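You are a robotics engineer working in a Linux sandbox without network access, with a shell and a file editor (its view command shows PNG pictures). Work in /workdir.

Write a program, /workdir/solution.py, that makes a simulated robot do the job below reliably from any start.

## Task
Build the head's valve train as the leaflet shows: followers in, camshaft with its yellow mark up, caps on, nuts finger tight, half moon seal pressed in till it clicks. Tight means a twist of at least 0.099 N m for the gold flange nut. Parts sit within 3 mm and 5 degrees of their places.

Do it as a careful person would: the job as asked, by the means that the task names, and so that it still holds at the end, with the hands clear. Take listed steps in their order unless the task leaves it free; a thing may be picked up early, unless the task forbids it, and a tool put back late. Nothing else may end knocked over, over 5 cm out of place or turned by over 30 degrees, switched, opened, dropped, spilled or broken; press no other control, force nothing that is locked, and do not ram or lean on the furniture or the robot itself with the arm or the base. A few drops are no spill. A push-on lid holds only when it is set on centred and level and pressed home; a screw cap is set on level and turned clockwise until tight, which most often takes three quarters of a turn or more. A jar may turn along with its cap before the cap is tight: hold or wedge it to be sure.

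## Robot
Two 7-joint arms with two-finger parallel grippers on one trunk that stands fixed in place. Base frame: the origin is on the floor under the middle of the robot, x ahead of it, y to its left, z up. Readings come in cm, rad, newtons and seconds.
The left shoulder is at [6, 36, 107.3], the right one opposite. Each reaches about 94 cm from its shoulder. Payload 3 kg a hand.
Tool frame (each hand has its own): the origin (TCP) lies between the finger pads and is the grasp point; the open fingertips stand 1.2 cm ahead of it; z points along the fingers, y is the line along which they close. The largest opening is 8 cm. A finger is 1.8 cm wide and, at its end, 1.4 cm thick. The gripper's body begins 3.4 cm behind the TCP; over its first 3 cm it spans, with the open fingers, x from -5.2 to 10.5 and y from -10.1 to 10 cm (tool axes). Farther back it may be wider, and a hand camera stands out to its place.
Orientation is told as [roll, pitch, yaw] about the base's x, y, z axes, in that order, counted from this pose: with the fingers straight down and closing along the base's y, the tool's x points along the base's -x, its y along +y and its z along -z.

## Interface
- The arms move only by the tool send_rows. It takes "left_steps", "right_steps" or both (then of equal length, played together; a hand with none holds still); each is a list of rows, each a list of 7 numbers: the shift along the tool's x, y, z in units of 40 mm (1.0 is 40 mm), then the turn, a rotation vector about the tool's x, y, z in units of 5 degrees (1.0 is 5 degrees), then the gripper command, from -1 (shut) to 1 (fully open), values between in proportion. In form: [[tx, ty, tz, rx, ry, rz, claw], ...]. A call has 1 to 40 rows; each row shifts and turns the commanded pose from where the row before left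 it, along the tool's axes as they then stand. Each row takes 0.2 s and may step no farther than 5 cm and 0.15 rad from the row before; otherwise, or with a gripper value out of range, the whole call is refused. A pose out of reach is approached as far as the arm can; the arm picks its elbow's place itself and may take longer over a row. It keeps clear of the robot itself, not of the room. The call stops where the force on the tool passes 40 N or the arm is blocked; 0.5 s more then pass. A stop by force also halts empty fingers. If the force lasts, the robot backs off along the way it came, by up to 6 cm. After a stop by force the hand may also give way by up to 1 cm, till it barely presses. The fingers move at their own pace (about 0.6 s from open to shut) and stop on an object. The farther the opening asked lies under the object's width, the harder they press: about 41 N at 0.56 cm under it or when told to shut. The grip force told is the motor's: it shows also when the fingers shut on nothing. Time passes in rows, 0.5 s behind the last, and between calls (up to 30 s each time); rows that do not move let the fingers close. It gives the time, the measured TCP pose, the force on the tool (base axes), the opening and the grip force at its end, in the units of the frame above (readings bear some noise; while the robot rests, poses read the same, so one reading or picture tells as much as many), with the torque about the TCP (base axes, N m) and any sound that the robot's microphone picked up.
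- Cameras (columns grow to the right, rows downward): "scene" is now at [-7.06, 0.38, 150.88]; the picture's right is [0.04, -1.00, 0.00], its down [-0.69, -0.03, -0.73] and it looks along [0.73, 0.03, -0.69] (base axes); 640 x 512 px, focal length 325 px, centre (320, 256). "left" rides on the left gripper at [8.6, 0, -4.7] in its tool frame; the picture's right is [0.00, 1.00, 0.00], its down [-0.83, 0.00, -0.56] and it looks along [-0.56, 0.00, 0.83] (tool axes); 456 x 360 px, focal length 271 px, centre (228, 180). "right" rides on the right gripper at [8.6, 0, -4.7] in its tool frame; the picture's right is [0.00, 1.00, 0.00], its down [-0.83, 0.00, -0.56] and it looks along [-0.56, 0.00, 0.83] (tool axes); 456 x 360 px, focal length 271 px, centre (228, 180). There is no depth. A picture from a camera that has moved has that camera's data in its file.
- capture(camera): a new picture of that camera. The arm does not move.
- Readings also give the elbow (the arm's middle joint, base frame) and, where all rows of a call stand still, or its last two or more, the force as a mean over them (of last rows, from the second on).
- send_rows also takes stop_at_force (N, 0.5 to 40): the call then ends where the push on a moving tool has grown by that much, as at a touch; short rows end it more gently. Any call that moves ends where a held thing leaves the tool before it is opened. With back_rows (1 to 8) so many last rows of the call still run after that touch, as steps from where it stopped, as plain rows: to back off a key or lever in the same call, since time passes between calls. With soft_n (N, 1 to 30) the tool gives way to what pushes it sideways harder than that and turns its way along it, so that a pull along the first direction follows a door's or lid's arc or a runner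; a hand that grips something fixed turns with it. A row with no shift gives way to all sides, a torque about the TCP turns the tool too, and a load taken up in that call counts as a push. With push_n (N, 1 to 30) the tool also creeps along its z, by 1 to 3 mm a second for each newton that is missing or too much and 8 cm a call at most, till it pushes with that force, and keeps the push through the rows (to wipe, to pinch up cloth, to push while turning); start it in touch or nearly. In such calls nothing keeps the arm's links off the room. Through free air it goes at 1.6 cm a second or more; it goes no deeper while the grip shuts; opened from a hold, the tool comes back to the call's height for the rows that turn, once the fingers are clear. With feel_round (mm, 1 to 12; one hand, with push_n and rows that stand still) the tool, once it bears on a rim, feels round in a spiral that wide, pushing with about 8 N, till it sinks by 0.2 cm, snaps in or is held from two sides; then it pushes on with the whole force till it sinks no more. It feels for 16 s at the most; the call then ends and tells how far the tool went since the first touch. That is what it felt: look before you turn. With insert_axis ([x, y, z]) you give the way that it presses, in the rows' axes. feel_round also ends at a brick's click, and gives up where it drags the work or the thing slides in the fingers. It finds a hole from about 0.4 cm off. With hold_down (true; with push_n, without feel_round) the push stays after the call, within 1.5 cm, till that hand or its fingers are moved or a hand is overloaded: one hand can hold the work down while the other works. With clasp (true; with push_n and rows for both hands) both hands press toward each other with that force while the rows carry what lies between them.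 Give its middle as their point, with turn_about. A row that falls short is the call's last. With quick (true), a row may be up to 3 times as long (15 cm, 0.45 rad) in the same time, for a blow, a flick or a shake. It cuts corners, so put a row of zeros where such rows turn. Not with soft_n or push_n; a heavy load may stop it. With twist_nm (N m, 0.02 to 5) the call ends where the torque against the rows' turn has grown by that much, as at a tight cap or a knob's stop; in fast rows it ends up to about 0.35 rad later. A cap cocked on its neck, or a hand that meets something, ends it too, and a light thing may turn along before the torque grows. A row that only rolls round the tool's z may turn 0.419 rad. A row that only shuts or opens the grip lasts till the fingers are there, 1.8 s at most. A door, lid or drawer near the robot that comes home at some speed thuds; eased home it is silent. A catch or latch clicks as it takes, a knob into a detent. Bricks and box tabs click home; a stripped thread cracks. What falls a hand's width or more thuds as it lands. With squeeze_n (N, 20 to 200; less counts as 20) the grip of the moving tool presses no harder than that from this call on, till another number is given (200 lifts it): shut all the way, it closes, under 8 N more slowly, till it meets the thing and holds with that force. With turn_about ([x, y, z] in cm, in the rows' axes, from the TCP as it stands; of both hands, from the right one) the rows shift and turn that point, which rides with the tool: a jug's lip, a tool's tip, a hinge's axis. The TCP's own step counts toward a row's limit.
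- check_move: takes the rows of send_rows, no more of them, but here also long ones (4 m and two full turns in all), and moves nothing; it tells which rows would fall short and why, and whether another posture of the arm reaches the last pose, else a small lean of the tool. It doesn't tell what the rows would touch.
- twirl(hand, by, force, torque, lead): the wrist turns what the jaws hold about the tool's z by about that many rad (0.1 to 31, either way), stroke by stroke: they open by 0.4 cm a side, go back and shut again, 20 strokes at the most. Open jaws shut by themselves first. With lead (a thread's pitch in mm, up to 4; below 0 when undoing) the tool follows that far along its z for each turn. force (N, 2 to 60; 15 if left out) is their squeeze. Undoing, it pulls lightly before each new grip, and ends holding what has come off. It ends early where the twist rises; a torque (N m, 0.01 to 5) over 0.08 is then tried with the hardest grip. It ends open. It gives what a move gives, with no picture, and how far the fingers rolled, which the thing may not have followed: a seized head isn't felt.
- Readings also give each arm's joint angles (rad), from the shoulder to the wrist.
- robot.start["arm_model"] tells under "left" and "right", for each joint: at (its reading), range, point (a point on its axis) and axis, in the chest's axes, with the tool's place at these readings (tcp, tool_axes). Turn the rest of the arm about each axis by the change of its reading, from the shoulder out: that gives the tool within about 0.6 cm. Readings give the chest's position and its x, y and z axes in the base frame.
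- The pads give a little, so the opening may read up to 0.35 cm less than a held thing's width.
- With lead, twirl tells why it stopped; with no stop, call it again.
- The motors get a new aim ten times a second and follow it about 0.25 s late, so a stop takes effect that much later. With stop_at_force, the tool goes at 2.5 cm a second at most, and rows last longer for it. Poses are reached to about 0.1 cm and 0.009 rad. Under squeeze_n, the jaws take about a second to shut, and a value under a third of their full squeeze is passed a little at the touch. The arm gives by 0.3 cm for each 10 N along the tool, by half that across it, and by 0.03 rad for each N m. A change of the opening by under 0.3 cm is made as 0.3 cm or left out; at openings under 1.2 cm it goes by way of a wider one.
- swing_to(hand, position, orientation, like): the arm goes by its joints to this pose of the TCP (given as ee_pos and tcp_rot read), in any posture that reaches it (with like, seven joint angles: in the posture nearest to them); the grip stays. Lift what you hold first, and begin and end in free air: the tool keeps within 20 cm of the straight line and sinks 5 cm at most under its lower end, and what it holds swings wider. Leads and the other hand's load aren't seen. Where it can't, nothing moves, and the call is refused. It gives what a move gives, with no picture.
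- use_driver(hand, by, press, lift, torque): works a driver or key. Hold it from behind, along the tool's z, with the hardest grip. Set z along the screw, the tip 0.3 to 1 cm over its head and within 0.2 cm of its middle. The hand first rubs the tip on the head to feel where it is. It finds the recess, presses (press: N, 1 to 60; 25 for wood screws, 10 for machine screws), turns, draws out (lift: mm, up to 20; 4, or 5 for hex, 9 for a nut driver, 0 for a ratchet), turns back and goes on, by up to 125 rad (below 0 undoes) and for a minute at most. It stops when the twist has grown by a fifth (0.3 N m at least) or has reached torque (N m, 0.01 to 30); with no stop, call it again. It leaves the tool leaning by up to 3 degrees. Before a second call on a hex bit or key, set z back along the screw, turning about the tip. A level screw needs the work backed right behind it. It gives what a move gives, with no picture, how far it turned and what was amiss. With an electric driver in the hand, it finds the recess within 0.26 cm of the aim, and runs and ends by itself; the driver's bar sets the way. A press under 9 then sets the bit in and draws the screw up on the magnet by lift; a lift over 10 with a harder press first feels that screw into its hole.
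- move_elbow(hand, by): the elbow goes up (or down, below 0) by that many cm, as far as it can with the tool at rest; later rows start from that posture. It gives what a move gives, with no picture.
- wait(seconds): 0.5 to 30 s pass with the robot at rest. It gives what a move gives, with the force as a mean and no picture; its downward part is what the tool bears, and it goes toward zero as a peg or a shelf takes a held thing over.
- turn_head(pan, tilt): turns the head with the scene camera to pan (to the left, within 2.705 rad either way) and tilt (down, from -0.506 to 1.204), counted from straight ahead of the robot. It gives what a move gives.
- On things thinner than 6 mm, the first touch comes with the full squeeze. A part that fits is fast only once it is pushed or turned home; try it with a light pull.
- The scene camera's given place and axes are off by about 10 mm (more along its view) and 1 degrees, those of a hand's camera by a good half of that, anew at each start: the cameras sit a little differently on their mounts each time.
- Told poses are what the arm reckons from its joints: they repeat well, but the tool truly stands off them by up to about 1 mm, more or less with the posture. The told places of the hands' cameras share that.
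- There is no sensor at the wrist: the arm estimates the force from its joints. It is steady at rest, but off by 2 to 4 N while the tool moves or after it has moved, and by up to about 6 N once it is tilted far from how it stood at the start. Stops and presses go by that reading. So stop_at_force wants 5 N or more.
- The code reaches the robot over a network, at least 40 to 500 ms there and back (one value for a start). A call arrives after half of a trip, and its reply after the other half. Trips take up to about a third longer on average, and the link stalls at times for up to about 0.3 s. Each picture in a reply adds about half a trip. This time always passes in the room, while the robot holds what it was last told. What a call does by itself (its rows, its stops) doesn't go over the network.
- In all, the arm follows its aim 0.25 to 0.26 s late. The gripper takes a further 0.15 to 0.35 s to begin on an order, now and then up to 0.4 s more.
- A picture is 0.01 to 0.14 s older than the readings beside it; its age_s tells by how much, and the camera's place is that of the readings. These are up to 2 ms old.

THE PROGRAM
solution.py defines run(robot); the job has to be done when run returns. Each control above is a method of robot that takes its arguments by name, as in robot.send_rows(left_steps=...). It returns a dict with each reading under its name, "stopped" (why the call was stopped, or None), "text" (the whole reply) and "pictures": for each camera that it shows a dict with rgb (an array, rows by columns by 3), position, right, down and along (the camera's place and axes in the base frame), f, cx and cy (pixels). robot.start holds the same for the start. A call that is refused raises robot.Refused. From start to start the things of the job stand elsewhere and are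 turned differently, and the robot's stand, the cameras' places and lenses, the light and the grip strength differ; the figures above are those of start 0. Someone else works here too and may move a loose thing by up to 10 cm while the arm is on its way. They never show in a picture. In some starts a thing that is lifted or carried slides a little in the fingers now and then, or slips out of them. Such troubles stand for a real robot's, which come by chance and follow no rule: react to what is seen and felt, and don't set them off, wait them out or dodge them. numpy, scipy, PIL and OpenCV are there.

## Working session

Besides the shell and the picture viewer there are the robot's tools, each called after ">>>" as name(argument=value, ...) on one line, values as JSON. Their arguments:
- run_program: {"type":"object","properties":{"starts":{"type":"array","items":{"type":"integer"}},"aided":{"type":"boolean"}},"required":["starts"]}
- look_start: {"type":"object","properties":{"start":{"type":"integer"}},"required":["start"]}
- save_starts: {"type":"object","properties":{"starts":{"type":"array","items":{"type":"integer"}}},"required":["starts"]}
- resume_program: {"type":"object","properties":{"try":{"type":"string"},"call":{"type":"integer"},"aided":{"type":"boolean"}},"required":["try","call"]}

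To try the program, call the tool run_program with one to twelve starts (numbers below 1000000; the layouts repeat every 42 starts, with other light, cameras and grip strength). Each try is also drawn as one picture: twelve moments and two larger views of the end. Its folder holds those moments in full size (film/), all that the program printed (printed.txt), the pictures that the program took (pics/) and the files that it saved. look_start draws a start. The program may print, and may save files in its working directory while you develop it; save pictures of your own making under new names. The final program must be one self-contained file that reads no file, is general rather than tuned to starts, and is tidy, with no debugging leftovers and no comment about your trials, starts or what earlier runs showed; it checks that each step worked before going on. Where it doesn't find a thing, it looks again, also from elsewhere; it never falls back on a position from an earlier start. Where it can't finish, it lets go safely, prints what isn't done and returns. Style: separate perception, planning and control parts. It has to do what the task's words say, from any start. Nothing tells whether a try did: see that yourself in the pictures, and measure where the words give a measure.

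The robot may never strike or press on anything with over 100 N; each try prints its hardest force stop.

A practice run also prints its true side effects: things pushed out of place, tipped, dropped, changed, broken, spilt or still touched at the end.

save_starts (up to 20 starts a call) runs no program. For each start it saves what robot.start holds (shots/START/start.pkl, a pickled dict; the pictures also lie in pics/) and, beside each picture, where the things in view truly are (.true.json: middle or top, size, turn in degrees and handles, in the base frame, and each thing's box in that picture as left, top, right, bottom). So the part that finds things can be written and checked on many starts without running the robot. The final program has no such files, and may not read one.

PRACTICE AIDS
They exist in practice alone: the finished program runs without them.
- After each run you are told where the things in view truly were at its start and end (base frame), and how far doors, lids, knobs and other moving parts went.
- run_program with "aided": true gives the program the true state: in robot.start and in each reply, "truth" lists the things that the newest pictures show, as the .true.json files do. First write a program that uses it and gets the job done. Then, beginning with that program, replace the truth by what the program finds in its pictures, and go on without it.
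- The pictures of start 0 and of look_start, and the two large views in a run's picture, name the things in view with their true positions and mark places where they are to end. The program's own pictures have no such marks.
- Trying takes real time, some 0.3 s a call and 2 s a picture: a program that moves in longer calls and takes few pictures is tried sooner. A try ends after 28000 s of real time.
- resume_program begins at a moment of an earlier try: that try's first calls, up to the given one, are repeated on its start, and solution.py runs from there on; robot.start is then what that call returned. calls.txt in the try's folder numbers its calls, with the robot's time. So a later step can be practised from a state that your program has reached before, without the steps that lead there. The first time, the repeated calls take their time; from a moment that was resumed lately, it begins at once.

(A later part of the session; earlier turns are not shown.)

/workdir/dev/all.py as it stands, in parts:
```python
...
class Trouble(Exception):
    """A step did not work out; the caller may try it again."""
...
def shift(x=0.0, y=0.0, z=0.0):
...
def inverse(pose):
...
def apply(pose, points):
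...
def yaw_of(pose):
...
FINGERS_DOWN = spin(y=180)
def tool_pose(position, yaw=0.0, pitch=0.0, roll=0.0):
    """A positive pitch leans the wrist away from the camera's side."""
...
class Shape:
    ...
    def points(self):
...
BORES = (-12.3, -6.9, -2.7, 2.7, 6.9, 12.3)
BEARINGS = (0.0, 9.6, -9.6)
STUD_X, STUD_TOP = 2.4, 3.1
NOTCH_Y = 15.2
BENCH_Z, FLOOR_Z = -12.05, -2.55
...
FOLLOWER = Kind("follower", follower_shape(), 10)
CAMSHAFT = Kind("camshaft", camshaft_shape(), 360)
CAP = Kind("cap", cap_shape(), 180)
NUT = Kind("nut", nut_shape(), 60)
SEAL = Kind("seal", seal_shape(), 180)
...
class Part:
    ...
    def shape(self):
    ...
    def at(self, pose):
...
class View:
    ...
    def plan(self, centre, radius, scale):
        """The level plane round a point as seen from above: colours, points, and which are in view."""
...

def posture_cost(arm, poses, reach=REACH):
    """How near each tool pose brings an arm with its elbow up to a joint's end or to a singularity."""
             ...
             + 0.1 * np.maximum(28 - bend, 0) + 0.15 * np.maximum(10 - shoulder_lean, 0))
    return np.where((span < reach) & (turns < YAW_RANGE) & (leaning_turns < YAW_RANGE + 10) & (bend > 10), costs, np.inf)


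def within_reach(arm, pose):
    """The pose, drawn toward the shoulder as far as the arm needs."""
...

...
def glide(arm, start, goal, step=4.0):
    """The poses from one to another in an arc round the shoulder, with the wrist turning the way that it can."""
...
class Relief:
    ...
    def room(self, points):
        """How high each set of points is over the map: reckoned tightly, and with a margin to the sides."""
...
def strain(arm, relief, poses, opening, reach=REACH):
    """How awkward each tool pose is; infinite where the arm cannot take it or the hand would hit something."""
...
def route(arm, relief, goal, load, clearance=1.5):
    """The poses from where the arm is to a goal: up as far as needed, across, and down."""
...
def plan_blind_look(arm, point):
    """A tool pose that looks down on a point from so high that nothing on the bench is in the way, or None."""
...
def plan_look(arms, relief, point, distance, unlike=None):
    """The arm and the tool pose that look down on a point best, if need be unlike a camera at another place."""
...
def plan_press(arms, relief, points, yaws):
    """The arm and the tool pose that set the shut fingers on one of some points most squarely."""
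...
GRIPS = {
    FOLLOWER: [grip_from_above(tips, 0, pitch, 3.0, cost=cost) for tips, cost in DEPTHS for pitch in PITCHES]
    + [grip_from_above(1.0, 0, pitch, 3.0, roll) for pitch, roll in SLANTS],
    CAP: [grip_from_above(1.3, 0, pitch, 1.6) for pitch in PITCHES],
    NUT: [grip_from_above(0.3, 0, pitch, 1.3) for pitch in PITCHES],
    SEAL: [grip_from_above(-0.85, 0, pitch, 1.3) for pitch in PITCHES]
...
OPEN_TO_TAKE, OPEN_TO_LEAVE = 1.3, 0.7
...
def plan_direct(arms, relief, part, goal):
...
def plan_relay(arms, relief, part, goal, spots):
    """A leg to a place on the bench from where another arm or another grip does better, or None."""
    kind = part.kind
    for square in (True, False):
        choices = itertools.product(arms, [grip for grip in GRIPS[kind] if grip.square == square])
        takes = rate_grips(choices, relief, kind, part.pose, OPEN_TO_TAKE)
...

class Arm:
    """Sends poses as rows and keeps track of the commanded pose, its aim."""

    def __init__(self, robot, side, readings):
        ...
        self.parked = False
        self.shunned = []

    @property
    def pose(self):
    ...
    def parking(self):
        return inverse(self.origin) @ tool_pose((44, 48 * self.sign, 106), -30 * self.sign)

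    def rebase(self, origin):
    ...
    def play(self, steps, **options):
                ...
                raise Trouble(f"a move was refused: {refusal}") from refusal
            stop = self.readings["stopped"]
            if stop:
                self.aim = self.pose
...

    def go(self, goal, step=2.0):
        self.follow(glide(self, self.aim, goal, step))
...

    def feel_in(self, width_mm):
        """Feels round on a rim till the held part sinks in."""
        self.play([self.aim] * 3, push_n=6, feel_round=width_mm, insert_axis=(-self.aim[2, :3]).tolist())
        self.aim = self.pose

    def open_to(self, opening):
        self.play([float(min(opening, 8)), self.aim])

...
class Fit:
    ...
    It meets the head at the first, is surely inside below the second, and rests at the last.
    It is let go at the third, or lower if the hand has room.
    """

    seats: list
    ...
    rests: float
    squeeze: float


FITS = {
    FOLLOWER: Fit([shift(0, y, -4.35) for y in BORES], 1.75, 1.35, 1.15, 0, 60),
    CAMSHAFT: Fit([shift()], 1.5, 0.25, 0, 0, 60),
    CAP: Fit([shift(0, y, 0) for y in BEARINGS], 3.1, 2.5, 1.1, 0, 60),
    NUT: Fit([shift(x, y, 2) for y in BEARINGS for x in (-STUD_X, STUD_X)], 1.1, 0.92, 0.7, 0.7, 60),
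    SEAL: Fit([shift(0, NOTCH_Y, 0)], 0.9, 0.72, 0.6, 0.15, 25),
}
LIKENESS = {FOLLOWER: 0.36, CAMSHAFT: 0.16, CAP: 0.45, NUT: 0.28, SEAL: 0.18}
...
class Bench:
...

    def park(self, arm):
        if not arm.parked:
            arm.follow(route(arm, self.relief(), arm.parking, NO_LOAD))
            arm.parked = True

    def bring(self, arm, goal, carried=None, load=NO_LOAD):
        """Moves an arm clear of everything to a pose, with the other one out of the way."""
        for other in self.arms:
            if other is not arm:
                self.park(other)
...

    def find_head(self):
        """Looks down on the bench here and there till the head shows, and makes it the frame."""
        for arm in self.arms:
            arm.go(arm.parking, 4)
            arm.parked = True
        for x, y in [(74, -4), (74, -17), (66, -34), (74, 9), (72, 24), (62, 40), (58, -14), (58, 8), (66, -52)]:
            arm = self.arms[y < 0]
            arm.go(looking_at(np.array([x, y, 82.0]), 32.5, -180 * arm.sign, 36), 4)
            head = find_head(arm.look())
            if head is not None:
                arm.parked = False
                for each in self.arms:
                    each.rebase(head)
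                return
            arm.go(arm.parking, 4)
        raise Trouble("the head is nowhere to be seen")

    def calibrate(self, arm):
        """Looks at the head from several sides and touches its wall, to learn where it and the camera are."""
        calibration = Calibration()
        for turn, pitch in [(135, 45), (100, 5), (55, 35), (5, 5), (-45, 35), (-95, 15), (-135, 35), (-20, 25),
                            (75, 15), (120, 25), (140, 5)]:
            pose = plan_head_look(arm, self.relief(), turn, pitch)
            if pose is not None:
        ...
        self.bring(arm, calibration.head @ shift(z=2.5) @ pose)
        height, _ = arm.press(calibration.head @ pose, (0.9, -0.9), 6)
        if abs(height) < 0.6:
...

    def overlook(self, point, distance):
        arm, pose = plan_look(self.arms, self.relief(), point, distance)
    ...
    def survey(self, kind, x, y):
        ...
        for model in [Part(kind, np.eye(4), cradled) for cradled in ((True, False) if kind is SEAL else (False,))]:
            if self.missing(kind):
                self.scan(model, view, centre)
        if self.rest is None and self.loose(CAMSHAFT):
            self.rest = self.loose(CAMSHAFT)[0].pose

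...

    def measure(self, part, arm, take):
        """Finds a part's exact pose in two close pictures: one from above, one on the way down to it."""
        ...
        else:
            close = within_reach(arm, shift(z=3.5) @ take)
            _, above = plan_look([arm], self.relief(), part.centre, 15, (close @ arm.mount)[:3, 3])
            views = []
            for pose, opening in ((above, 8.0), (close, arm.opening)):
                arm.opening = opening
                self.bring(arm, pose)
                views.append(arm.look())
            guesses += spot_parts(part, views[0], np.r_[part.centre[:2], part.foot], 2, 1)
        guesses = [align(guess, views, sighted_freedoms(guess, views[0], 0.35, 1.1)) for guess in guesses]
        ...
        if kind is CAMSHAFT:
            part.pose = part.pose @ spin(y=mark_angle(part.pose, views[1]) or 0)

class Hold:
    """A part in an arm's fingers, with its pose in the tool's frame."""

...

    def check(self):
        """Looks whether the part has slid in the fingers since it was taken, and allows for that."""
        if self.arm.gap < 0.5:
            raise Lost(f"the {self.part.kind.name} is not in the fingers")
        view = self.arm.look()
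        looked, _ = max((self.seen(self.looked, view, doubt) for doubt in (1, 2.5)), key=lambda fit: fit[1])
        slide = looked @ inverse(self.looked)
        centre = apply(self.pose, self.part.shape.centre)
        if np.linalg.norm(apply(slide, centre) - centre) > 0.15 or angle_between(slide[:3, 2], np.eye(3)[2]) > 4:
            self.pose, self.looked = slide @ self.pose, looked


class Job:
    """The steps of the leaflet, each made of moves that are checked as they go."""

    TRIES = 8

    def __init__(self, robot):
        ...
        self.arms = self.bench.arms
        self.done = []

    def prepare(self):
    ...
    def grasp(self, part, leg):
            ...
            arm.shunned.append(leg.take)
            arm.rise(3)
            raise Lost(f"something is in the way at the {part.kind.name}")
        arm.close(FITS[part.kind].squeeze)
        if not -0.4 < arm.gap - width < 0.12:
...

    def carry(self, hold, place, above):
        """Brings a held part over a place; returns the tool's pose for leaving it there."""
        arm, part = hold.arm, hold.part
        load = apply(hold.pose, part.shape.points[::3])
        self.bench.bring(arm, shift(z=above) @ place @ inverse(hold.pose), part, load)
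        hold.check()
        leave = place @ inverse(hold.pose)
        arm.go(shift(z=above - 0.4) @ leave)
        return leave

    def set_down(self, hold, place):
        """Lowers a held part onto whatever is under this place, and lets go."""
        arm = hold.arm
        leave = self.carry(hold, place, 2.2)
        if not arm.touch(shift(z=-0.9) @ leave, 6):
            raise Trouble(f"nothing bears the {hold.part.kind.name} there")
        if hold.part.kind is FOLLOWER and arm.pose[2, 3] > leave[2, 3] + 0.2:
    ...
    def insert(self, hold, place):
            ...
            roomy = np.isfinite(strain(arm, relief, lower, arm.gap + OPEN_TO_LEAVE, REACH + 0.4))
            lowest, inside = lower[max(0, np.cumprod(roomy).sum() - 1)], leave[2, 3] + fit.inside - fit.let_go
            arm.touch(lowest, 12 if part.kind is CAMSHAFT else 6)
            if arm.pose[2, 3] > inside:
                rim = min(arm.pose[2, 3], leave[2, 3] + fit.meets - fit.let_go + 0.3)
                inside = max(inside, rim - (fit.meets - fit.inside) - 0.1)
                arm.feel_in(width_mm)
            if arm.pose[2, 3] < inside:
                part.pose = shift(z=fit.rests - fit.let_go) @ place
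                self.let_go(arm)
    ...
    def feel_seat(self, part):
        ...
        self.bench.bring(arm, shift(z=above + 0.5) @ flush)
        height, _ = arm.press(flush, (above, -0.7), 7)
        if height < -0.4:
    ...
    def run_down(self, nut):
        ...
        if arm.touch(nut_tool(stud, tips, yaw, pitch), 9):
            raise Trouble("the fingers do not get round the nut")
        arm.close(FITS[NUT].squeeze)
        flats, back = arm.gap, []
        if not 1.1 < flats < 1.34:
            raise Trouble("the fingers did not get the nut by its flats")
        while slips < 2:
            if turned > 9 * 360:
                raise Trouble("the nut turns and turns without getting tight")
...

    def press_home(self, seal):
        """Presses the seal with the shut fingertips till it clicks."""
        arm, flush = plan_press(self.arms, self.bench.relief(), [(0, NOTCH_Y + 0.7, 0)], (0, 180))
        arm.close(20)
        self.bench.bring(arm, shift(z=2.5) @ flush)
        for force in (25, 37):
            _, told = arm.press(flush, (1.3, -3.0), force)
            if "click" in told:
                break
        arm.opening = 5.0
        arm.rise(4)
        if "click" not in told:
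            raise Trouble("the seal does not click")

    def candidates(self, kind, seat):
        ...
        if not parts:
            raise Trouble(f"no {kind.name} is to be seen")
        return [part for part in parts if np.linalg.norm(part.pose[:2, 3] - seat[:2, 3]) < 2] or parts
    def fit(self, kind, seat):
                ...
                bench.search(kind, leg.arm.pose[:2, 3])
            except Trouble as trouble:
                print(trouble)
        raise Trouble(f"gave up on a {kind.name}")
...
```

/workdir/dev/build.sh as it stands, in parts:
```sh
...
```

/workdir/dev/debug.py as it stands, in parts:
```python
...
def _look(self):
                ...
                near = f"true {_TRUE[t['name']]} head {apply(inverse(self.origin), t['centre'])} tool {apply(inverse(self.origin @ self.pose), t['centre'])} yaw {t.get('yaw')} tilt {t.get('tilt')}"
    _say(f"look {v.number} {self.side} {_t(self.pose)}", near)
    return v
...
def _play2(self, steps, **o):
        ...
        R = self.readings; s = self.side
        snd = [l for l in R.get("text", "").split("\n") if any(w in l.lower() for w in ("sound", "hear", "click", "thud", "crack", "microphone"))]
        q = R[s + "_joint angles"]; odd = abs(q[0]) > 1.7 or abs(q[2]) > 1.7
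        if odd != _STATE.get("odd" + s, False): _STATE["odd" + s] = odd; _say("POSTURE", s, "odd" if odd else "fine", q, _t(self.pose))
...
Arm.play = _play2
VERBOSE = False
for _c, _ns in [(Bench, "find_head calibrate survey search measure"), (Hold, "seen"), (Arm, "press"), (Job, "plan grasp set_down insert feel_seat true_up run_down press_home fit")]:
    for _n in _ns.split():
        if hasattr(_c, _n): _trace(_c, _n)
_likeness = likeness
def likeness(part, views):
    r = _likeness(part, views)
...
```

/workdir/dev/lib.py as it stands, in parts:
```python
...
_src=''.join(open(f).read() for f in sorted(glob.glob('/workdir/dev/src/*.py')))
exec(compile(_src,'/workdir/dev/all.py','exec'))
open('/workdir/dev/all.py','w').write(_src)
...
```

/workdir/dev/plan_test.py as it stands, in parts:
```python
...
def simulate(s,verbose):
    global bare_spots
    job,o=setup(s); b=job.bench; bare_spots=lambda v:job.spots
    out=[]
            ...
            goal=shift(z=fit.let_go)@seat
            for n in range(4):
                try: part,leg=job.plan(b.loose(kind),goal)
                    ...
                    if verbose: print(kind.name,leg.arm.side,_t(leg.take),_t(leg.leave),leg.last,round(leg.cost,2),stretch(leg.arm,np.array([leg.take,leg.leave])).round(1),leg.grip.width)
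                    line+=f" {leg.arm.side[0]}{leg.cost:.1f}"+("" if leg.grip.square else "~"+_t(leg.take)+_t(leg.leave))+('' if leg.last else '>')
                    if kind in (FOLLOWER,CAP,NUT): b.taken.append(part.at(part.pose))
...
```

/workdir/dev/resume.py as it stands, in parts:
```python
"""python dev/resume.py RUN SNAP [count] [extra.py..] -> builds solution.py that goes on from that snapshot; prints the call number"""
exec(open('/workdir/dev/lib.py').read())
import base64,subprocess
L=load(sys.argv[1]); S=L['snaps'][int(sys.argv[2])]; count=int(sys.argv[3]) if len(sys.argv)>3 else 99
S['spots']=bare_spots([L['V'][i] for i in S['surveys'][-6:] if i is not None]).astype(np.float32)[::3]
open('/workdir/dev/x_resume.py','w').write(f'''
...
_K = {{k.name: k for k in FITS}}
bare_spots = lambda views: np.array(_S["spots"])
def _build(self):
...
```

View /workdir/view/a.png

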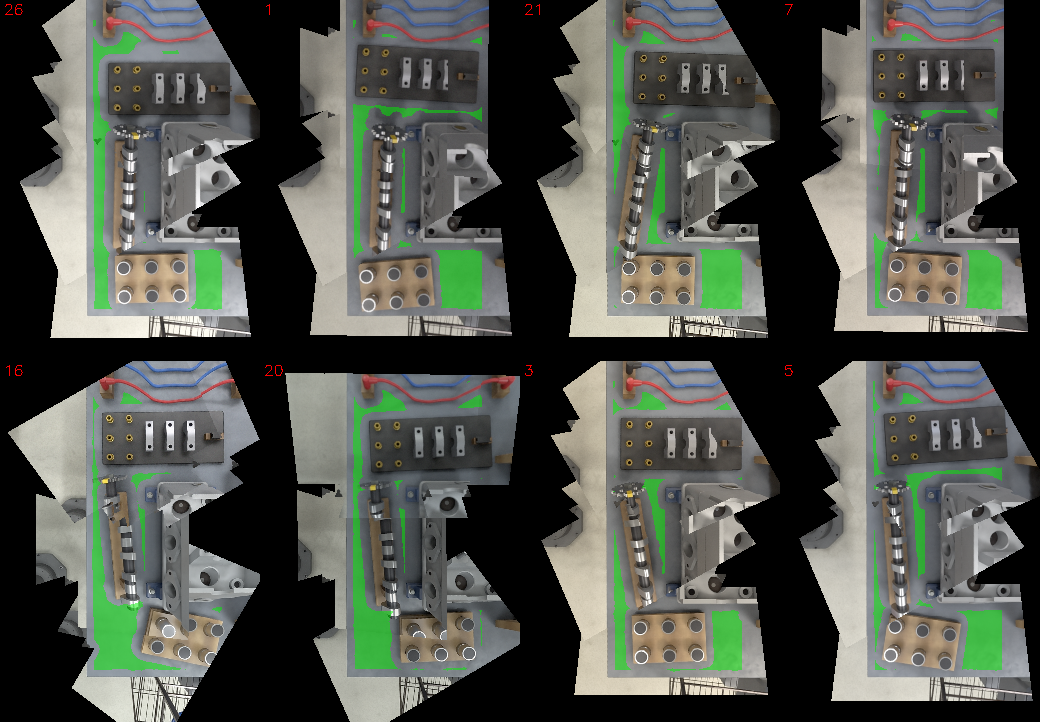

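```bash
cd /workdir; cat > /tmp/e2.py <<'E'
import sys; sys.path.insert(0,'/workdir/dev')
from ed import *
sub('f','''class Arm:
    """Sends poses as rows and keeps track of the commanded pose, its aim."""
''','''class Stuck(Exception):
    """The job cannot be finished."""


class Arm:
    """Sends poses as rows and keeps track of the commanded pose, its aim."""

    EASY_JOINTS = np.array([-0.6, 0.35, 0, 1.6, 0, 1.2, -0.8])
''')
sub('f','''        self.shunned = []
''','''        self.shunned = []
        self.heard_click = False
''')
sub('f','''        return inverse(self.origin) @ tool_pose((44, 48 * self.sign, 106), -30 * self.sign)
''','''        return inverse(self.origin) @ tool_pose((60, 74 * self.sign, 112), -10 * self.sign)

    @property
    def contorted(self):
        """Whether the shoulder or the wrist has flipped over, which leaves the arm little room to move."""
        joints = np.array(self.readings[self.side + "_joint angles"])
        return np.any(np.abs(joints[[0, 2, 4]]) > [1.9, 1.5, 2.0]) or joints[5] < -0.1
''')
sub('f','''            stop = self.readings["stopped"]
''','''            self.heard_click |= any(sound in self.readings["text"] for sound in ("click", "snap"))
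            stop = self.readings["stopped"]
''')
sub('f','''    def go(self, goal, step=2.0):''','''    def swing_home(self):
        """Goes by the joints to the parking pose, in an easy posture."""
        home = self.origin @ self.parking
        orientation = Rotation.from_matrix((home @ FINGERS_DOWN)[:3, :3]).as_euler("xyz")
        like = self.EASY_JOINTS * [self.sign, 1, 1, 1, 1, 1, 1]
        try:
            self.readings.update(self.robot.swing_to(
                hand=self.side, position=home[:3, 3].tolist(), orientation=orientation.tolist(), like=like.tolist()))
        except self.robot.Refused as refusal:
            raise Trouble(f"a swing was refused: {refusal}") from refusal
        self.aim = self.pose

    def go(self, goal, step=2.0):''')
redef('f','feel_in','''
    def feel_in(self, width_mm):
        """Feels round on a rim till the held part sinks in; tells whether it was felt to be in."""
        stop = self.play([self.aim] * 3, push_n=6, feel_round=width_mm, insert_axis=(-self.aim[2, :3]).tolist())
        self.aim = self.pose
        return "held from two sides" in (stop or "")
''',4)
redef('f','press','''
    def press(self, pose, span, force, step=0.1):
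        """Presses down through a span of heights over a pose and lifts off again; returns where it stopped."""
        self.go(shift(z=span[0]) @ pose)
        self.touch(shift(z=span[1]) @ pose, force, step)
        height = self.pose[2, 3] - pose[2, 3]
        self.go(shift(z=span[0]) @ pose)
        return height
''',4)
sub('g','height, _ = arm.press(calibration.head','height = arm.press(calibration.head')
sub('g','height, _ = arm.press(flush','height = arm.press(flush')
redef('g','park','''
    def park(self, arm):
        if not arm.parked:
            with suppress(Trouble):
                arm.follow(route(arm, self.relief(), arm.parking, NO_LOAD))
            if arm.contorted or np.linalg.norm((arm.pose - arm.parking)[:3, 3]) > 3:
                arm.swing_home()
            arm.parked = True
''',4)
redef('g','bring','''
    def bring(self, arm, goal, hold=None):
        """Moves an arm clear of everything to a pose, with the other one out of the way."""
        for each in self.arms:
            if each is not arm or (arm.contorted and not hold):
                self.park(each)
        arm.parked = False
        if hold:
            load = apply(hold.pose, hold.part.shape.points[::3])
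            way = route(arm, self.relief(hold.part), goal, load, FITS[hold.part.kind].clearance)
        else:
            way = route(arm, self.relief(), goal, NO_LOAD)
        try:
            arm.follow(way)
        except Lost:
            raise
        except Trouble:
            arm.shunned.append(goal)
            raise
''',4)
redef('g','find_head','''
    def find_head(self):
        """Looks down on the bench here and there till the head shows, and makes it the frame."""
        for arm in self.arms:
            arm.rise(max(0, 113 - arm.aim[2, 3]))
            arm.swing_home()
            arm.parked = True
        for x, y in [(74, -4), (74, -17), (66, -34), (74, 9), (72, 24), (62, 40), (58, -14), (58, 8), (66, -52)]:
            arm = self.arms[y < 0]
            pose = plan_blind_look(arm, np.array([x, y, 82.0]))
            if pose is None:
                continue
            over = within_reach(arm, shift(z=112 - pose[2, 3]) @ pose)
            arm.follow(glide(arm, arm.aim, over) + glide(arm, over, pose))
            head = find_head(arm.look())
            if head is not None:
                arm.parked = False
                for each in self.arms:
                    each.rebase(head)
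                return
            arm.follow(glide(arm, arm.aim, over) + glide(arm, over, arm.parking))
        raise Stuck("the head is nowhere to be seen")
''',4)
sub('g','''    It is let go at the third, or lower if the hand has room.
    """
''','''    It is let go at the third, or lower if the hand has room. It is carried with a clearance.
    """
''')
sub('g','''    squeeze: float

''','''    squeeze: float = 60
    clearance: float = 1.5

''')
sub('g','''FITS = {
    FOLLOWER: Fit([shift(0, y, -4.35) for y in BORES], 1.75, 1.35, 1.15, 0, 60),
    CAMSHAFT: Fit([shift()], 1.5, 0.25, 0, 0, 60),
    CAP: Fit([shift(0, y, 0) for y in BEARINGS], 3.1, 2.5, 1.1, 0, 60),
    NUT: Fit([shift(x, y, 2) for y in BEARINGS for x in (-STUD_X, STUD_X)], 1.1, 0.92, 0.7, 0.7, 60),
    SEAL: Fit([shift(0, NOTCH_Y, 0)], 0.9, 0.72, 0.6, 0.15, 25),
}''','''FITS = {
    FOLLOWER: Fit([shift(0, y, -4.35) for y in BORES], 1.75, 1.35, 1.15, 0),
    CAMSHAFT: Fit([shift()], 1.5, 0.25, 0, 0, clearance=4),
    CAP: Fit([shift(0, y, 0) for y in BEARINGS], 3.1, 2.5, 1.1, 0),
    NUT: Fit([shift(x, y, 2) for y in BEARINGS for x in (-STUD_X, STUD_X)], 1.1, 0.92, 0.7, 0.7),
    SEAL: Fit([shift(0, NOTCH_Y, 0)], 0.9, 0.72, 0.6, 0.15, squeeze=25),
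}''')
redef('g','overlook','''
    def overlook(self, point, distance, arms=None, unlike=None):
        """A picture from above a point, from another side if the first cannot be reached."""
        for _ in range(3):
            arm, pose = plan_look(arms or self.arms, self.relief(), point, distance, unlike)
            arm.opening = 8.0
            with suppress(Trouble):
                self.bring(arm, pose)
                return arm.look()
        raise Trouble("no camera gets over that place")
''',4)
sub('g','''            _, above = plan_look([arm], self.relief(), part.centre, 15, (close @ arm.mount)[:3, 3])
            views = []
            for pose, opening in ((above, 8.0), (close, arm.opening)):
                arm.opening = opening
                self.bring(arm, pose)
                views.append(arm.look())
''','''            views = [self.overlook(part.centre, 15, [arm], (close @ arm.mount)[:3, 3])]
            arm.opening = min(8.0, leg.grip.width + OPEN_TO_TAKE + 1.5)
            self.bring(arm, close)
            views.append(arm.look())
''')
sub('g','''    def measure(self, part, arm, take):''','''    def measure(self, part, leg):''')
sub('g','''        kind = part.kind
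        guesses = [part]
''','''        kind, arm = part.kind, leg.arm
        guesses = [part]
''')
sub('g','close = within_reach(arm, shift(z=3.5) @ take)','close = within_reach(arm, shift(z=3.5) @ leg.take)')
sub('g','''            if self.missing(kind):
                self.survey(kind, x, y)
''','''            if self.missing(kind):
                with suppress(Trouble):
                    self.survey(kind, x, y)
''')
sub('g','''mark_angle(part.pose, views[1]) or 0)

class Hold''','''mark_angle(part.pose, views[1]) or 0)


class Hold''')
redef('g','check','''
    def check(self):
        """Looks whether the part has slid in the fingers since it was taken, and allows for that."""
        if self.arm.gap < 0.5:
            raise Lost(f"the {self.part.kind.name} is not in the fingers")
        view = self.arm.look()
        looked, _ = max((self.seen(self.looked, view, doubt) for doubt in (1, 2.5)), key=lambda fit: fit[1])
        slide = looked @ inverse(self.looked)
        centre = apply(self.pose, self.part.shape.centre)
        moves = np.linalg.norm(apply(slide, centre) - centre)
        turns = np.degrees(Rotation.from_matrix(slide[:3, :3]).magnitude())
        if moves > 0.15 or turns > {CAMSHAFT: 1, NUT: 10}.get(self.part.kind, 4):
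            self.pose, self.looked = slide @ self.pose, looked
''',4)
redef('g','carry','''
    def carry(self, hold, place, above):
        """Brings a held part over a place; returns the tool's pose for leaving it there."""
        arm = hold.arm
        if hold.part.kind is CAMSHAFT:
            self.bench.bring(arm, within_reach(arm, shift(z=above + 6) @ place @ inverse(hold.pose)), hold)
            hold.check()
            arm.go(within_reach(arm, shift(z=above + 5.5) @ place @ inverse(hold.pose)))
            arm.touch(shift(z=above + 0.5) @ place @ inverse(hold.pose), 12, 0.5)
        else:
            self.bench.bring(arm, shift(z=above) @ place @ inverse(hold.pose), hold)
        hold.check()
        leave = place @ inverse(hold.pose)
        arm.go(shift(z=above - 0.4) @ leave)
        return leave
''',4)
sub('g','''            lowest, inside = lower[max(0, np.cumprod(roomy).sum() - 1)], leave[2, 3] + fit.inside - fit.let_go
            arm.touch(lowest, 12 if part.kind is CAMSHAFT else 6)
            if arm.pose[2, 3] > inside:
                rim = min(arm.pose[2, 3], leave[2, 3] + fit.meets - fit.let_go + 0.3)
                inside = max(inside, rim - (fit.meets - fit.inside) - 0.1)
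                arm.feel_in(width_mm)
            if arm.pose[2, 3] < inside:
''','''            arm.touch(lower[max(0, np.cumprod(roomy).sum() - 1)], 12 if part.kind is CAMSHAFT else 6)
            seated, inside = leave[2, 3] - fit.let_go, fit.inside
            if arm.pose[2, 3] - seated > inside:
                rim = min(arm.pose[2, 3] - seated, fit.meets + 0.3)
                inside = max(inside, rim - (fit.meets - fit.inside) - 0.1)
                if arm.feel_in(width_mm) and part.kind is NUT:
                    inside = max(inside, fit.meets)
            if arm.pose[2, 3] - seated < inside:
''')
redef('g','move','''
    def put_back(self, hold):
        """Frees the hand of a part that cannot be left where it was meant to go."""
        for _ in range(2):
            try:
                return self.set_down(hold, hold.part.pose)
            except Lost:
                raise
            except Trouble as trouble:
                print(trouble)
        hold.arm.touch(shift(z=BENCH_Z - hold.arm.aim[2, 3]) @ hold.arm.aim, 6, 0.5)
        self.let_go(hold.arm)
        raise Lost(f"the {hold.part.kind.name} was set down on the way")

    def move(self, part, leg):
        """Takes a part along one leg; if it cannot be left at the end, it is put back."""
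        held = self.grasp(part, leg)
        if part.kind in (FOLLOWER, CAP, NUT) and part.upright and part.foot < BENCH_Z + 2:
            self.bench.taken.append(part.at(part.pose))
        part.cradled = False
        hold = Hold(leg.arm, part, held)
        try:
            leg.arm.go(shift(z=1.6) @ leg.arm.aim, 0.6)
            (self.insert if leg.last else self.set_down)(hold, leg.leave @ inverse(leg.grip.pose))
        except Lost:
            raise
        except Trouble:
            leg.arm.shunned.append(leg.leave)
            self.put_back(hold)
            raise
''',4)
redef('g','press_home','''
    def press_home(self, seal):
        """Presses the seal with the shut fingertips, harder each time, till it clicks."""
        for force, step in ((30, 0.1), (40, 0.2), (40, 0.35), (40, 0.5), (40, 0.5)):
            arm, flush = plan_press(self.arms, self.bench.relief(), [(0, NOTCH_Y + 0.7, 0)], (0, 180))
            arm.close(20)
            self.bench.bring(arm, shift(z=2.5) @ flush)
            if arm.press(flush, (1.5, -4.5), force, step) < -0.7:
                raise Lost("the seal is not in its notch")
            if any(each.heard_click for each in self.arms):
                arm.rise(4)
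                return
        raise Stuck("the seal does not click")
''',4)
sub('g','''            raise Trouble("the fingers do not get round the nut")
''','''            arm.rise(3)
            raise Trouble("the fingers do not get round the nut")
''')
sub('g','''        if not 1.1 < flats < 1.34:
            raise Trouble("the fingers did not get the nut by its flats")
''','''        if not 1.1 < flats < 1.34:
            self.let_go(arm)
            raise (Lost if flats < 1.0 else Trouble)("the fingers did not get the nut by its flats")
''')
redef('g','fit','''
    def fetch(self, kind, seat):
        """Takes the handiest part of a kind one leg nearer to a seat; returns it if it is there now."""
        bench, goal = self.bench, shift(z=FITS[kind].let_go) @ seat
        self.part, leg = self.plan(self.candidates(kind, seat), goal)
        bench.measure(self.part, leg)
        _, leg = self.plan([self.part], goal)
        self.move(self.part, leg)
        return leg.last

    def fit(self, kind, seat):
        """Gets some part of a kind into a seat for good, whatever happens to it on the way."""
        bench = self.bench
        settle = {CAMSHAFT: self.true_up, NUT: self.run_down, SEAL: self.press_home}.get(kind, self.feel_seat)
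        placed = False
        for arm in self.arms:
            arm.heard_click = False
        for _ in range(self.TRIES):
            try:
                placed = placed or self.fetch(kind, seat)
                if placed:
                    settle(self.part)
                    self.part.fitted = True
                    return
            except Lost as trouble:
                print(trouble)
                placed = False
                bench.parts.remove(self.part)
                bench.search(kind, min(self.arms, key=lambda arm: arm.parked).pose[:2, 3])
            except Trouble as trouble:
                print(trouble)
                placed = placed and kind in (NUT, SEAL)
        raise Stuck(f"gave up on a {kind.name}")
''',4)
sub('g','returns it if it is there now','tells whether it is there now')
sub('g','TRIES = 8','TRIES = 12')
sub('g','''        self.done = []
''','''        self.part = None
        self.done = []
''')
sub('g','''            raise Trouble(f"no {kind.name} is to be seen")''','''            raise Stuck(f"no {kind.name} is to be seen")''')
sub('g','''    except Trouble as trouble:
        print("stopped:", trouble)''','''    except (Stuck, Trouble) as trouble:
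        print("stopped:", trouble)''')
sub('g','''        for arm in self.arms:
            self.bench.park(arm)


def run''','''        for arm in self.arms:
            with suppress(Trouble):
                self.bench.park(arm)


def run''')
E
python /tmp/e2.py
python - <<'E'
import re
p='/workdir/dev/debug.py'; s=open(p).read()
s=s.replace('''_say(f"look {v.number} {self.side} {_t(self.pose)}", near)''','''_say(f"look {v.number} {self.side} {_t(self.pose)}", near, "q", np.round(self.readings[self.side + "_joint angles"], 1) if not near else "")''')
s=s.replace('''odd = abs(q[0]) > 1.7 or abs(q[2]) > 1.7''','''odd = bool(self.contorted)''')
s=s.replace('''"click", "thud"''','''"click", "snap", "thud"''')
s=s.replace('''VERBOSE = False''','''VERBOSE = False
_swing = Arm.swing_home
def _swing2(self):
    q = self.readings[self.side + "_joint angles"]; _STATE["calls"] = _STATE.get("calls", 0) + 1
    _swing(self); _say("SWING", self.side, q, "->", self.readings[self.side + "_joint angles"], self.readings["stopped"])
Arm.swing_home = _swing2''')
open(p,'w').write(s)
p='/workdir/dev/plan_test.py'; s=open(p).read()
s=s.replace("bare_spots=lambda v:job.spots","bare_spots=lambda v,r:job.spots").replace("for n in range(4):","for n in range(5):").replace('''line+=f" {leg.arm.side[0]}{leg.cost:.1f}"''','''line+=f" {leg.arm.side[0]}{leg.cost:.1f}"+(f"d{apply(leg.grip.pose,[[.9,0,1.2],[-.9,0,1.2]])[:,2].min():.1f}" if kind is FOLLOWER and apply(leg.grip.pose,[[.9,0,1.2],[-.9,0,1.2]])[:,2].min()>1.05 else "")''')
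open(p,'w').write(s)
p='/workdir/dev/resume.py'; s=open(p).read()
s=s.replace("S['spots']=bare_spots([L['V'][i] for i in S['surveys'][-6:] if i is not None])","_b=restore(sys.argv[1],int(sys.argv[2]))[0].bench; S['spots']=bare_spots(_b.surveys[-6:],_b.relief())").replace("bare_spots = lambda views:","bare_spots = lambda views, relief:")
open(p,'w').write(s)
E
time python dev/plan_test.py 0 26 16 20 7 14
```

```text
0 fol r1.0 l2.2> r1.1 l2.6> r2.5d1.3 l5.2d1.7 l3.5d1.3 l0.8 | cam l3.0 | cap r0.5 r2.4 r0.2 | nut r0.2[r0/240] r1.0[r-20/60] r1.1[l0/240] l3.4[l-10/120] r0.1[r0/240] r0.4[r-10/120] | sea r5.1~(6.7 -27.2|88 -6 -6)(-16.9 4.4|60 -6 -6)> l0.1[l(-0.0 15.9|0 -0 0)]
26 fol r2.6d1.3 l1.7> r1.1 l2.6> r2.5d1.3 l5.2d1.7 l3.5d1.3 l0.8 | cam XX | cap r0.5 r2.4 r4.1> r0.1 | nut r0.2[r0/240] r1.0[r-20/60] r1.2[l0/240] r3.9[l-10/120] r1.4[r0/240] r3.6[r-10/120] | sea r12.9~(9.0 -23.0|90 -24 -15)(-20.0 25.5|30 -24 -15)> l0.2[l(-0.0 15.9|0 -0 0)]
16 fol r0.7 r0.6 r1.5 r1.6 r3.4d1.3 l3.2 | cam XX | cap r0.2 r0.3 r0.4 | nut r0.2[r0/240] r0.3[r0/240] r0.3[r0/240] r0.4[r0/240] r1.4[r0/240] r2.8[r0/240] | sea r0.8[r(-0.0 15.9|0 -0 0)]
20 fol r0.6 r1.5 l2.0> r0.9 l1.8> r0.5 l10.6~(4.6 26.5|-132 18 12)(-14.8 28.2|-70 18 12)> r1.1 l15.3d1.1~(4.4 20.3|-82 -24 18)(-18.0 22.8|-150 -24 18)> r1.2 | cam XX | cap r0.2 r0.2 r0.8 | nut r0.0[r0/240] r0.1[r0/240] r0.1[r0/240] r0.3[r0/240] r1.9[r0/240] XX | sea r12.6~(9.3 -24.9|88 -12 -18)(-19.2 27.0|0 -12 -18)> r0.3[r(-0.0 15.9|0 -0 0)]
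7 fol l2.5> r1.3 l2.7d1.3 l2.5d1.3 l2.0d1.3 l0.5 l0.8 | cam r2.7 | cap l2.4 r1.4> l0.3 r0.5 | nut l0.1[l0/240] l0.3[l-10/120] l0.1[l0/240] l0.1[l0/240] r0.2[r0/240] r1.2[r-20/60] | sea r3.9~(5.1 -26.3|89 -18 -3)(-19.8 -26.0|180 -18 -3)> l0.1[l(-0.0 15.9|0 -0 0)]
14 fol r1.0 l0.6> r0.5 l1.9> r1.1 l2.0> r1.0 l3.9> r2.3d1.3 l9.8~(3.0 19.3|-83 -24 9)(-17.2 21.2|-130 -24 9)> l1.6 | cam r1.0 | cap r0.2 r0.5 r0.2 | nut r0.1[r0/240] r0.3[r0/240] r0.2[r0/240] r1.0[r-15/60] r0.1[r0/240] r0.3[r0/240] | sea r7.0~(7.7 -25.9|89 -12 -9)(-16.5 23.5|120 -12 -9)> l0.6[l(-0.0 15.9|0 -0 0)]
real	2m47.742s
user	2m47.417s
sys	0m0.404s
```

```bash
cd /workdir; cat > /tmp/t3.py <<'E'
import sys; sys.argv=['x']
__name__='x'
exec(open('/workdir/dev/plan_test.py').read())
for s in range(42):
    job,o=setup(s); b=job.bench
    c=b.loose(CAMSHAFT)
    if not c: print(s,'no cam',len(b.loose(NUT))); continue
    leg=plan_direct(job.arms,b.relief(c[0]),c[0],shift())
    print(s,c[0].pose[:3,3].round(1),round(yaw_of(c[0].pose)),leg and (leg.arm.side,_t(leg.take),_t(leg.leave),round(leg.cost,1)))
E
python /tmp/t3.py
```

```text
0 [-15.    1.4  -7.8] 0 ('left', '(-15.1 -3.3|-90 -0 20)', '(-0.1 -4.8|-90 -0 20)', np.float64(3.0))
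1 [-14.8   2.2  -7.8] 2 ('left', '(-14.7 -2.6|-88 -0 25)', '(-0.1 -4.8|-90 -0 25)', np.float64(3.5))
2 [-16.8   2.3  -7.8] 0 ('right', '(-16.9 -2.4|90 0 -10)', '(-0.1 -4.8|90 0 -10)', np.float64(1.1))
3 [-15.8   1.6  -7.8] -9 ('right', '(-16.6 -3.1|81 0 -15)', '(-0.1 -4.8|90 -0 -15)', np.float64(1.5))
4 [-17.6   2.2  -7.8] -1 ('right', '(-17.7 -2.5|89 -0 -5)', '(-0.0 -4.8|90 -0 -5)', np.float64(0.7))
5 [-16.1   1.1  -7.8] -4 ('right', '(-16.5 -3.6|86 -0 -10)', '(-0.1 -4.8|90 0 -10)', np.float64(1.6))
6 [-17.9   0.8  -7.8] 1 ('right', '(-17.8 -3.9|91 0 -5)', '(-0.0 -4.8|90 -0 -5)', np.float64(1.4))
7 [-15.5  -0.2  -7.8] 3 ('right', '(-15.4 -5.0|93 -0 -20)', '(-0.1 -4.8|90 -0 -20)', np.float64(2.7))
8 [-15.3   1.1  -7.8] 1 ('left', '(-15.3 -3.7|-89 -0 20)', '(-0.1 -4.8|-90 -0 20)', np.float64(2.9))
9 [-15.9   1.5  -7.8] 8 ('left', '(-15.4 -3.2|-82 0 20)', '(-0.1 -4.8|-90 -0 20)', np.float64(2.7))
10 [-17.    2.3  -7.8] -5 ('right', '(-17.5 -2.4|85 0 -10)', '(-0.1 -4.8|90 0 -10)', np.float64(1.0))
11 [-16.6  -0.2  -7.8] 4 ('right', '(-16.4 -4.9|94 -0 -10)', '(-0.1 -4.8|90 0 -10)', np.float64(2.4))
12 [-15.1   2.   -7.8] 6 ('left', '(-14.7 -2.7|-84 0 25)', '(-0.1 -4.8|-90 -0 25)', np.float64(3.3))
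13 [-15.2   1.1  -7.8] -4 ('right', '(-15.7 -3.6|86 -0 -15)', '(-0.1 -4.8|90 -0 -15)', np.float64(2.3))
14 [-17.8  -0.4  -7.8] -1 ('right', '(-17.9 -5.1|89 -0 0)', '(-0.0 -4.8|90 -0 0)', np.float64(1.0))
15 [-18.1  -0.1  -7.8] -2 ('right', '(-18.3 -4.8|88 -0 -5)', '(-0.0 -4.8|90 -0 -5)', np.float64(0.9))
16 [-14.9  -0.   -7.8] -5 None
17 [-17.    0.2  -7.8] 6 ('right', '(-16.5 -4.5|96 -0 -10)', '(-0.1 -4.8|90 0 -10)', np.float64(1.8))
18 [-16.7   0.6  -7.8] 3 ('right', '(-16.5 -4.1|93 -0 -10)', '(-0.1 -4.8|90 0 -10)', np.float64(1.8))
19 [-15.6   1.2  -7.8] -2 ('right', '(-15.8 -3.5|88 0 -15)', '(-0.1 -4.8|90 -0 -15)', np.float64(2.4))
20 [-14.7   1.6  -7.8] -5 None
21 [-16.1   1.   -7.8] 8 ('left', '(-15.6 -3.7|-82 0 20)', '(-0.1 -4.8|-90 -0 20)', np.float64(2.6))
22 [-15.7  -0.2  -7.8] 3 ('right', '(-15.5 -4.9|93 0 -15)', '(-0.1 -4.8|90 -0 -15)', np.float64(2.6))
23 [-15.2   2.6  -7.8] 1 ('left', '(-15.2 -2.2|-89 -0 20)', '(-0.1 -4.8|-90 -0 20)', np.float64(3.0))
24 [-18.    1.9  -7.8] 1 ('right', '(-17.9 -2.8|91 0 -5)', '(-0.0 -4.8|90 -0 -5)', np.float64(0.8))
25 [-16.9   1.2  -7.8] 0 ('right', '(-17.0 -3.5|90 0 -10)', '(-0.1 -4.8|90 0 -10)', np.float64(1.2))
26 [-14.1   2.4  -7.8] 1 None
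27 [-16.4   2.1  -7.8] 5 ('left', '(-16.1 -2.6|-85 -0 20)', '(-0.1 -4.8|-90 -0 20)', np.float64(2.3))
28 [-15.4   0.7  -7.8] 1 None
29 [-17.4  -0.4  -7.8] 2 ('right', '(-17.3 -5.1|92 0 -10)', '(-0.1 -4.8|90 0 -10)', np.float64(1.3))
30 [-16.2   2.   -7.8] 4 ('left', '(-16.0 -2.7|-86 0 20)', '(-0.1 -4.8|-90 -0 20)', np.float64(2.4))
31 [-17.   -0.   -7.8] -3 ('right', '(-17.3 -4.7|87 -0 -10)', '(-0.1 -4.8|90 0 -10)', np.float64(1.2))
32 [-17.7   2.4  -7.8] 3 ('right', '(-17.5 -2.3|93 -0 -10)', '(-0.1 -4.8|90 0 -10)', np.float64(1.1))
33 [-16.4   1.2  -7.8] -1 ('right', '(-16.6 -3.5|89 0 -10)', '(-0.1 -4.8|90 0 -10)', np.float64(1.7))
34 [-16.6   1.5  -7.8] 6 ('left', '(-16.2 -3.2|-84 -0 20)', '(-0.1 -4.8|-90 -0 20)', np.float64(2.2))
35 [-15.2   0.9  -7.8] -2 ('left', '(-15.5 -3.8|-92 -0 20)', '(-0.1 -4.8|-90 -0 20)', np.float64(3.0))
36 [-16.6   0.7  -7.8] 2 ('right', '(-16.5 -4.0|92 0 -10)', '(-0.1 -4.8|90 0 -10)', np.float64(1.8))
37 [-17.1   2.5  -7.8] 0 ('right', '(-17.2 -2.2|90 0 -10)', '(-0.1 -4.8|90 0 -10)', np.float64(1.0))
38 [-14.4   1.1  -7.8] -1 ('left', '(-14.6 -3.6|-91 0 25)', '(-0.1 -4.8|-90 -0 25)', np.float64(3.5))
39 [-15.    0.8  -7.8] 0 ('left', '(-15.1 -3.9|-90 -0 20)', '(-0.1 -4.8|-90 -0 20)', np.float64(2.9))
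40 [-16.8   1.4  -7.8] 6 ('right', '(-16.3 -3.3|96 -0 -10)', '(-0.1 -4.8|90 0 -10)', np.float64(2.3))
41 [-16.8   0.3  -7.8] -2 ('right', '(-17.0 -4.4|88 -0 -10)', '(-0.1 -4.8|90 0 -10)', np.float64(1.8))
```

```bash
cd /workdir; cat > /tmp/t3.py <<'E'
import sys; sys.argv=['x']
__name__='x'
exec(open('/workdir/dev/plan_test.py').read())
import inspect
src=open('/workdir/dev/all.py').read(); i=src.index('def posture_cost'); j=src.index('def within_reach')
exec(src[i:j].replace('def posture_cost','def details').replace('    return np.where','    return np.c_[span,shoulder_lean,bend,turns,leaning_turns].round()\n    return np.where'))
real=posture_cost
for s in (16,20,26,28):
    job,o=setup(s); b=job.bench
    c=b.loose(CAMSHAFT)[0]; rel=b.relief(c)
    posture_cost=lambda arm,poses,reach=0: np.zeros(len(poses))
    for arm in job.arms:
        for g in GRIPS[CAMSHAFT]:
            P=np.array([c.pose@g.pose,g.pose]); st=[strain(arm,rel,P[:1],3.5)[0],strain(arm,rel,P[1:],2.9)[0]]
            d=details(arm,P)
            if np.isfinite(st).all() and d[:,0].max()<73: print(s,arm.side,_t(P[0]),np.round(st,1),d.ravel())
E
python /tmp/t3.py; grep -n "plan \[camshaft" runs/028_start16/log.txt runs/028_start20/log.txt runs/028_start6/log.txt| cut -c1-250
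```

```text
16 right (-15.5 -4.7|85 -0 -30) [1.1 0.1] [ 31.  33. -40.  46. 135.  42.  26. -13.  50. 142.]
16 right (-15.5 -4.7|85 -0 -25) [0.7 0. ] [ 31.  30. -32.  46. 135.  43.  25.  -4.  50. 156.]
16 right (-15.4 -4.7|85 -0 -20) [0.9 0. ] [ 31.  27. -23.  46. 135.  44.  24.   4.  50.  76.]
16 right (-15.4 -4.7|-95 -0 20) [0.9 0. ] [ 31.  27. -23. 134.  45.  44.  24.   4. 130. 104.]
16 right (-15.5 -4.7|-95 -0 25) [0.7 0. ] [ 31.  30. -32. 134.  45.  43.  25.  -4. 130.  24.]
16 right (-15.5 -4.7|-95 0 30) [1.1 0.1] [ 31.  33. -40. 134.  45.  42.  26. -13. 130.  38.]
20 right (-15.3 -3.1|85 -0 -30) [1.1 0.1] [ 45.  39. -18.  28. 125.  57.  43.   5.  37.   4.]
20 right (-15.3 -3.1|85 -0 -25) [1. 0.] [ 46.  38. -10.  28. 115.  58.  43.  13.  37.  21.]
20 right (-15.2 -3.1|85 -0 -20) [0.9 0. ] [47. 37. -3. 28. 85. 59. 43. 21. 37. 29.]
20 right (-15.2 -3.1|-95 -0 20) [0.9 0. ] [ 47.  37.  -3. 152.  95.  59.  43.  21. 143. 151.]
20 right (-15.3 -3.1|-95 -0 25) [1. 0.] [ 46.  38. -10. 152.  65.  58.  43.  13. 143. 159.]
20 right (-15.3 -3.1|-95 0 30) [1.1 0.1] [ 45.  39. -18. 152.  55.  57.  43.   5. 143. 176.]
26 left (-14.1 -2.4|91 0 -30) [1.1 0.1] [ 57.  50.   4. 170. 113.  68.  62.  28. 165. 169.]
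26 left (-14.1 -2.4|-89 0 30) [1.1 0.1] [57. 50.  4. 10. 67. 68. 62. 28. 15. 11.]
26 right (-14.1 -2.4|91 0 -30) [1.1 0.1] [53. 46. -4. 17. 86. 63. 51. 16. 23. 13.]
26 right (-14.1 -2.4|-89 0 30) [1.1 0.1] [ 53.  46.  -4. 163.  94.  63.  51.  16. 157. 167.]
28 right (-15.4 -4.1|91 0 -30) [1.1 0.1] [ 47.  41. -14.  26. 118.  59.  46.   9.  30.  13.]
28 right (-15.4 -4.1|91 0 -25) [0.7 0. ] [ 48.  40.  -7.  26. 103.  60.  46.  17.  30.   7.]
28 right (-15.4 -4.1|91 0 -20) [0.9 0. ] [49. 39.  1. 26. 59. 61. 47. 24. 30. 17.]
28 right (-15.4 -4.1|-89 -0 20) [0.9 0. ] [ 49.  39.   1. 154. 121.  61.  47.  24. 150. 163.]
28 right (-15.4 -4.1|-89 -0 25) [0.7 0. ] [ 48.  40.  -7. 154.  77.  60.  46.  17. 150. 173.]
28 right (-15.4 -4.1|-89 0 30) [1.1 0.1] [ 47.  41. -14. 154.  62.  59.  46.   9. 150. 167.]
runs/028_start16/log.txt:255:[  475.4]    < plan [camshaft(-14.89 -0.03 -7.84 | -5.0 0.0 0.0), Leg[right take(-15.41 -4.75 -7.56 | 85.0 -0.0 -20.0) leave(-0.10 -4.75 0.28 | 90.0 -0.0 -20.0) last=True w=2.2 cost=1.55]] cpu 0.1
runs/028_start16/log.txt:262:[  483.0]    < plan [camshaft(-14.90 -0.01 -7.83 | -5.0 -1.2 -0.0), Leg[right take(-15.40 -4.74 -7.55 | 85.0 0.0 -16.2) leave(-0.08 -4.75 0.29 | 90.0 -0.0 -15.0) last=True w=2.2 cost=1.22]] cpu 0.1
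runs/028_start16/log.txt:277:[  513.5]    < plan [camshaft(-14.85 -0.03 -7.76 | -5.0 -1.1 0.1), Leg[right take(-15.37 -4.76 -7.49 | -95.0 0.1 21.1) leave(-0.10 -4.75 0.28 | -90.0 -0.0 20.0) last=True w=2.2 cost=1.83]] cpu 0.1
runs/028_start16/log.txt:284:[  519.7]    < plan [camshaft(-14.85 -0.03 -7.76 | -5.0 -1.1 0.1), Leg[right take(-15.37 -4.76 -7.49 | -95.0 0.1 21.1) leave(-0.10 -4.75 0.28 | -90.0 -0.0 20.0) last=True w=2.2 cost=1.83]] cpu 0.1
runs/028_start16/log.txt:291:[  524.0]    < plan [camshaft(-14.85 -0.03 -7.76 | -5.0 -1.1 0.1), Leg[right take(-15.37 -4.76 -7.49 | -95.0 0.1 21.1) leave(-0.10 -4.75 0.28 | -90.0 -0.0 20.0) last=True w=2.2 cost=1.83]] cpu 0.1
runs/028_start16/log.txt:298:[  528.3]    < plan [camshaft(-14.85 -0.03 -7.76 | -5.0 -1.1 0.1), Leg[right take(-15.37 -4.76 -7.49 | -95.0 0.1 21.1) leave(-0.10 -4.75 0.28 | -90.0 -0.0 20.0) last=True w=2.2 cost=1.83]] cpu 0.1
runs/028_start16/log.txt:305:[  532.5]    < plan [camshaft(-14.85 -0.03 -7.76 | -5.0 -1.1 0.1), Leg[right take(-15.37 -4.76 -7.49 | -95.0 0.1 21.1) leave(-0.10 -4.75 0.28 | -90.0 -0.0 20.0) last=True w=2.2 cost=1.83]] cpu 0.1
runs/028_start16/log.txt:312:[  536.8]    < plan [camshaft(-14.85 -0.03 -7.76 | -5.0 -1.1 0.1), Leg[right take(-15.37 -4.76 -7.49 | -95.0 0.1 21.1) leave(-0.10 -4.75 0.28 | -90.0 -0.0 20.0) last=True w=2.2 cost=1.83]] cpu 0.1
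runs/028_start16/log.txt:319:[  540.9]    < plan [camshaft(-14.85 -0.03 -7.76 | -5.0 -1.1 0.1), Leg[right take(-15.37 -4.76 -7.49 | -95.0 0.1 21.1) leave(-0.10 -4.75 0.28 | -90.0 -0.0 20.0) last=True w=2.2 cost=1.83]] cpu 0.1
runs/028_start20/log.txt:433:[  738.6]    < plan [camshaft(-14.68 1.62 -7.83 | -4.6 0.0 0.0), Leg[right take(-15.17 -3.10 -7.55 | 85.4 -0.0 -20.0) leave(-0.10 -4.75 0.28 | 90.0 -0.0 -20.0) last=True w=2.2 cost=1.48]] cpu 0.1
runs/028_start20/log.txt:440:[  746.5]    < plan [camshaft(-14.70 1.60 -7.89 | -4.7 0.5 0.0), Leg[right take(-15.18 -3.13 -7.61 | 85.3 -0.0 -19.5) leave(-0.10 -4.75 0.28 | 90.0 -0.0 -20.0) last=True w=2.2 cost=1.53]] cpu 0.1
runs/028_start6/log.txt:349:[  615.3]    < plan [camshaft(-17.85 0.78 -7.79 | 1.0 0.0 0.0), Leg[right take(-17.81 -3.97 -7.49 | 91.0 -0.0 -10.0) leave(-0.05 -4.75 0.30 | 90.0 0.0 -10.0) last=True w=2.2 cost=0.29]] cpu 0.1
runs/028_start6/log.txt:356:[  625.0]    < plan [camshaft(-17.83 0.77 -7.77 | 1.0 3.8 0.0), Leg[right take(-17.80 -3.98 -7.48 | 91.0 -0.0 -11.3) leave(-0.08 -4.75 0.29 | 90.0 -0.0 -15.0) last=True w=2.2 cost=0.36]] cpu 0.1
```

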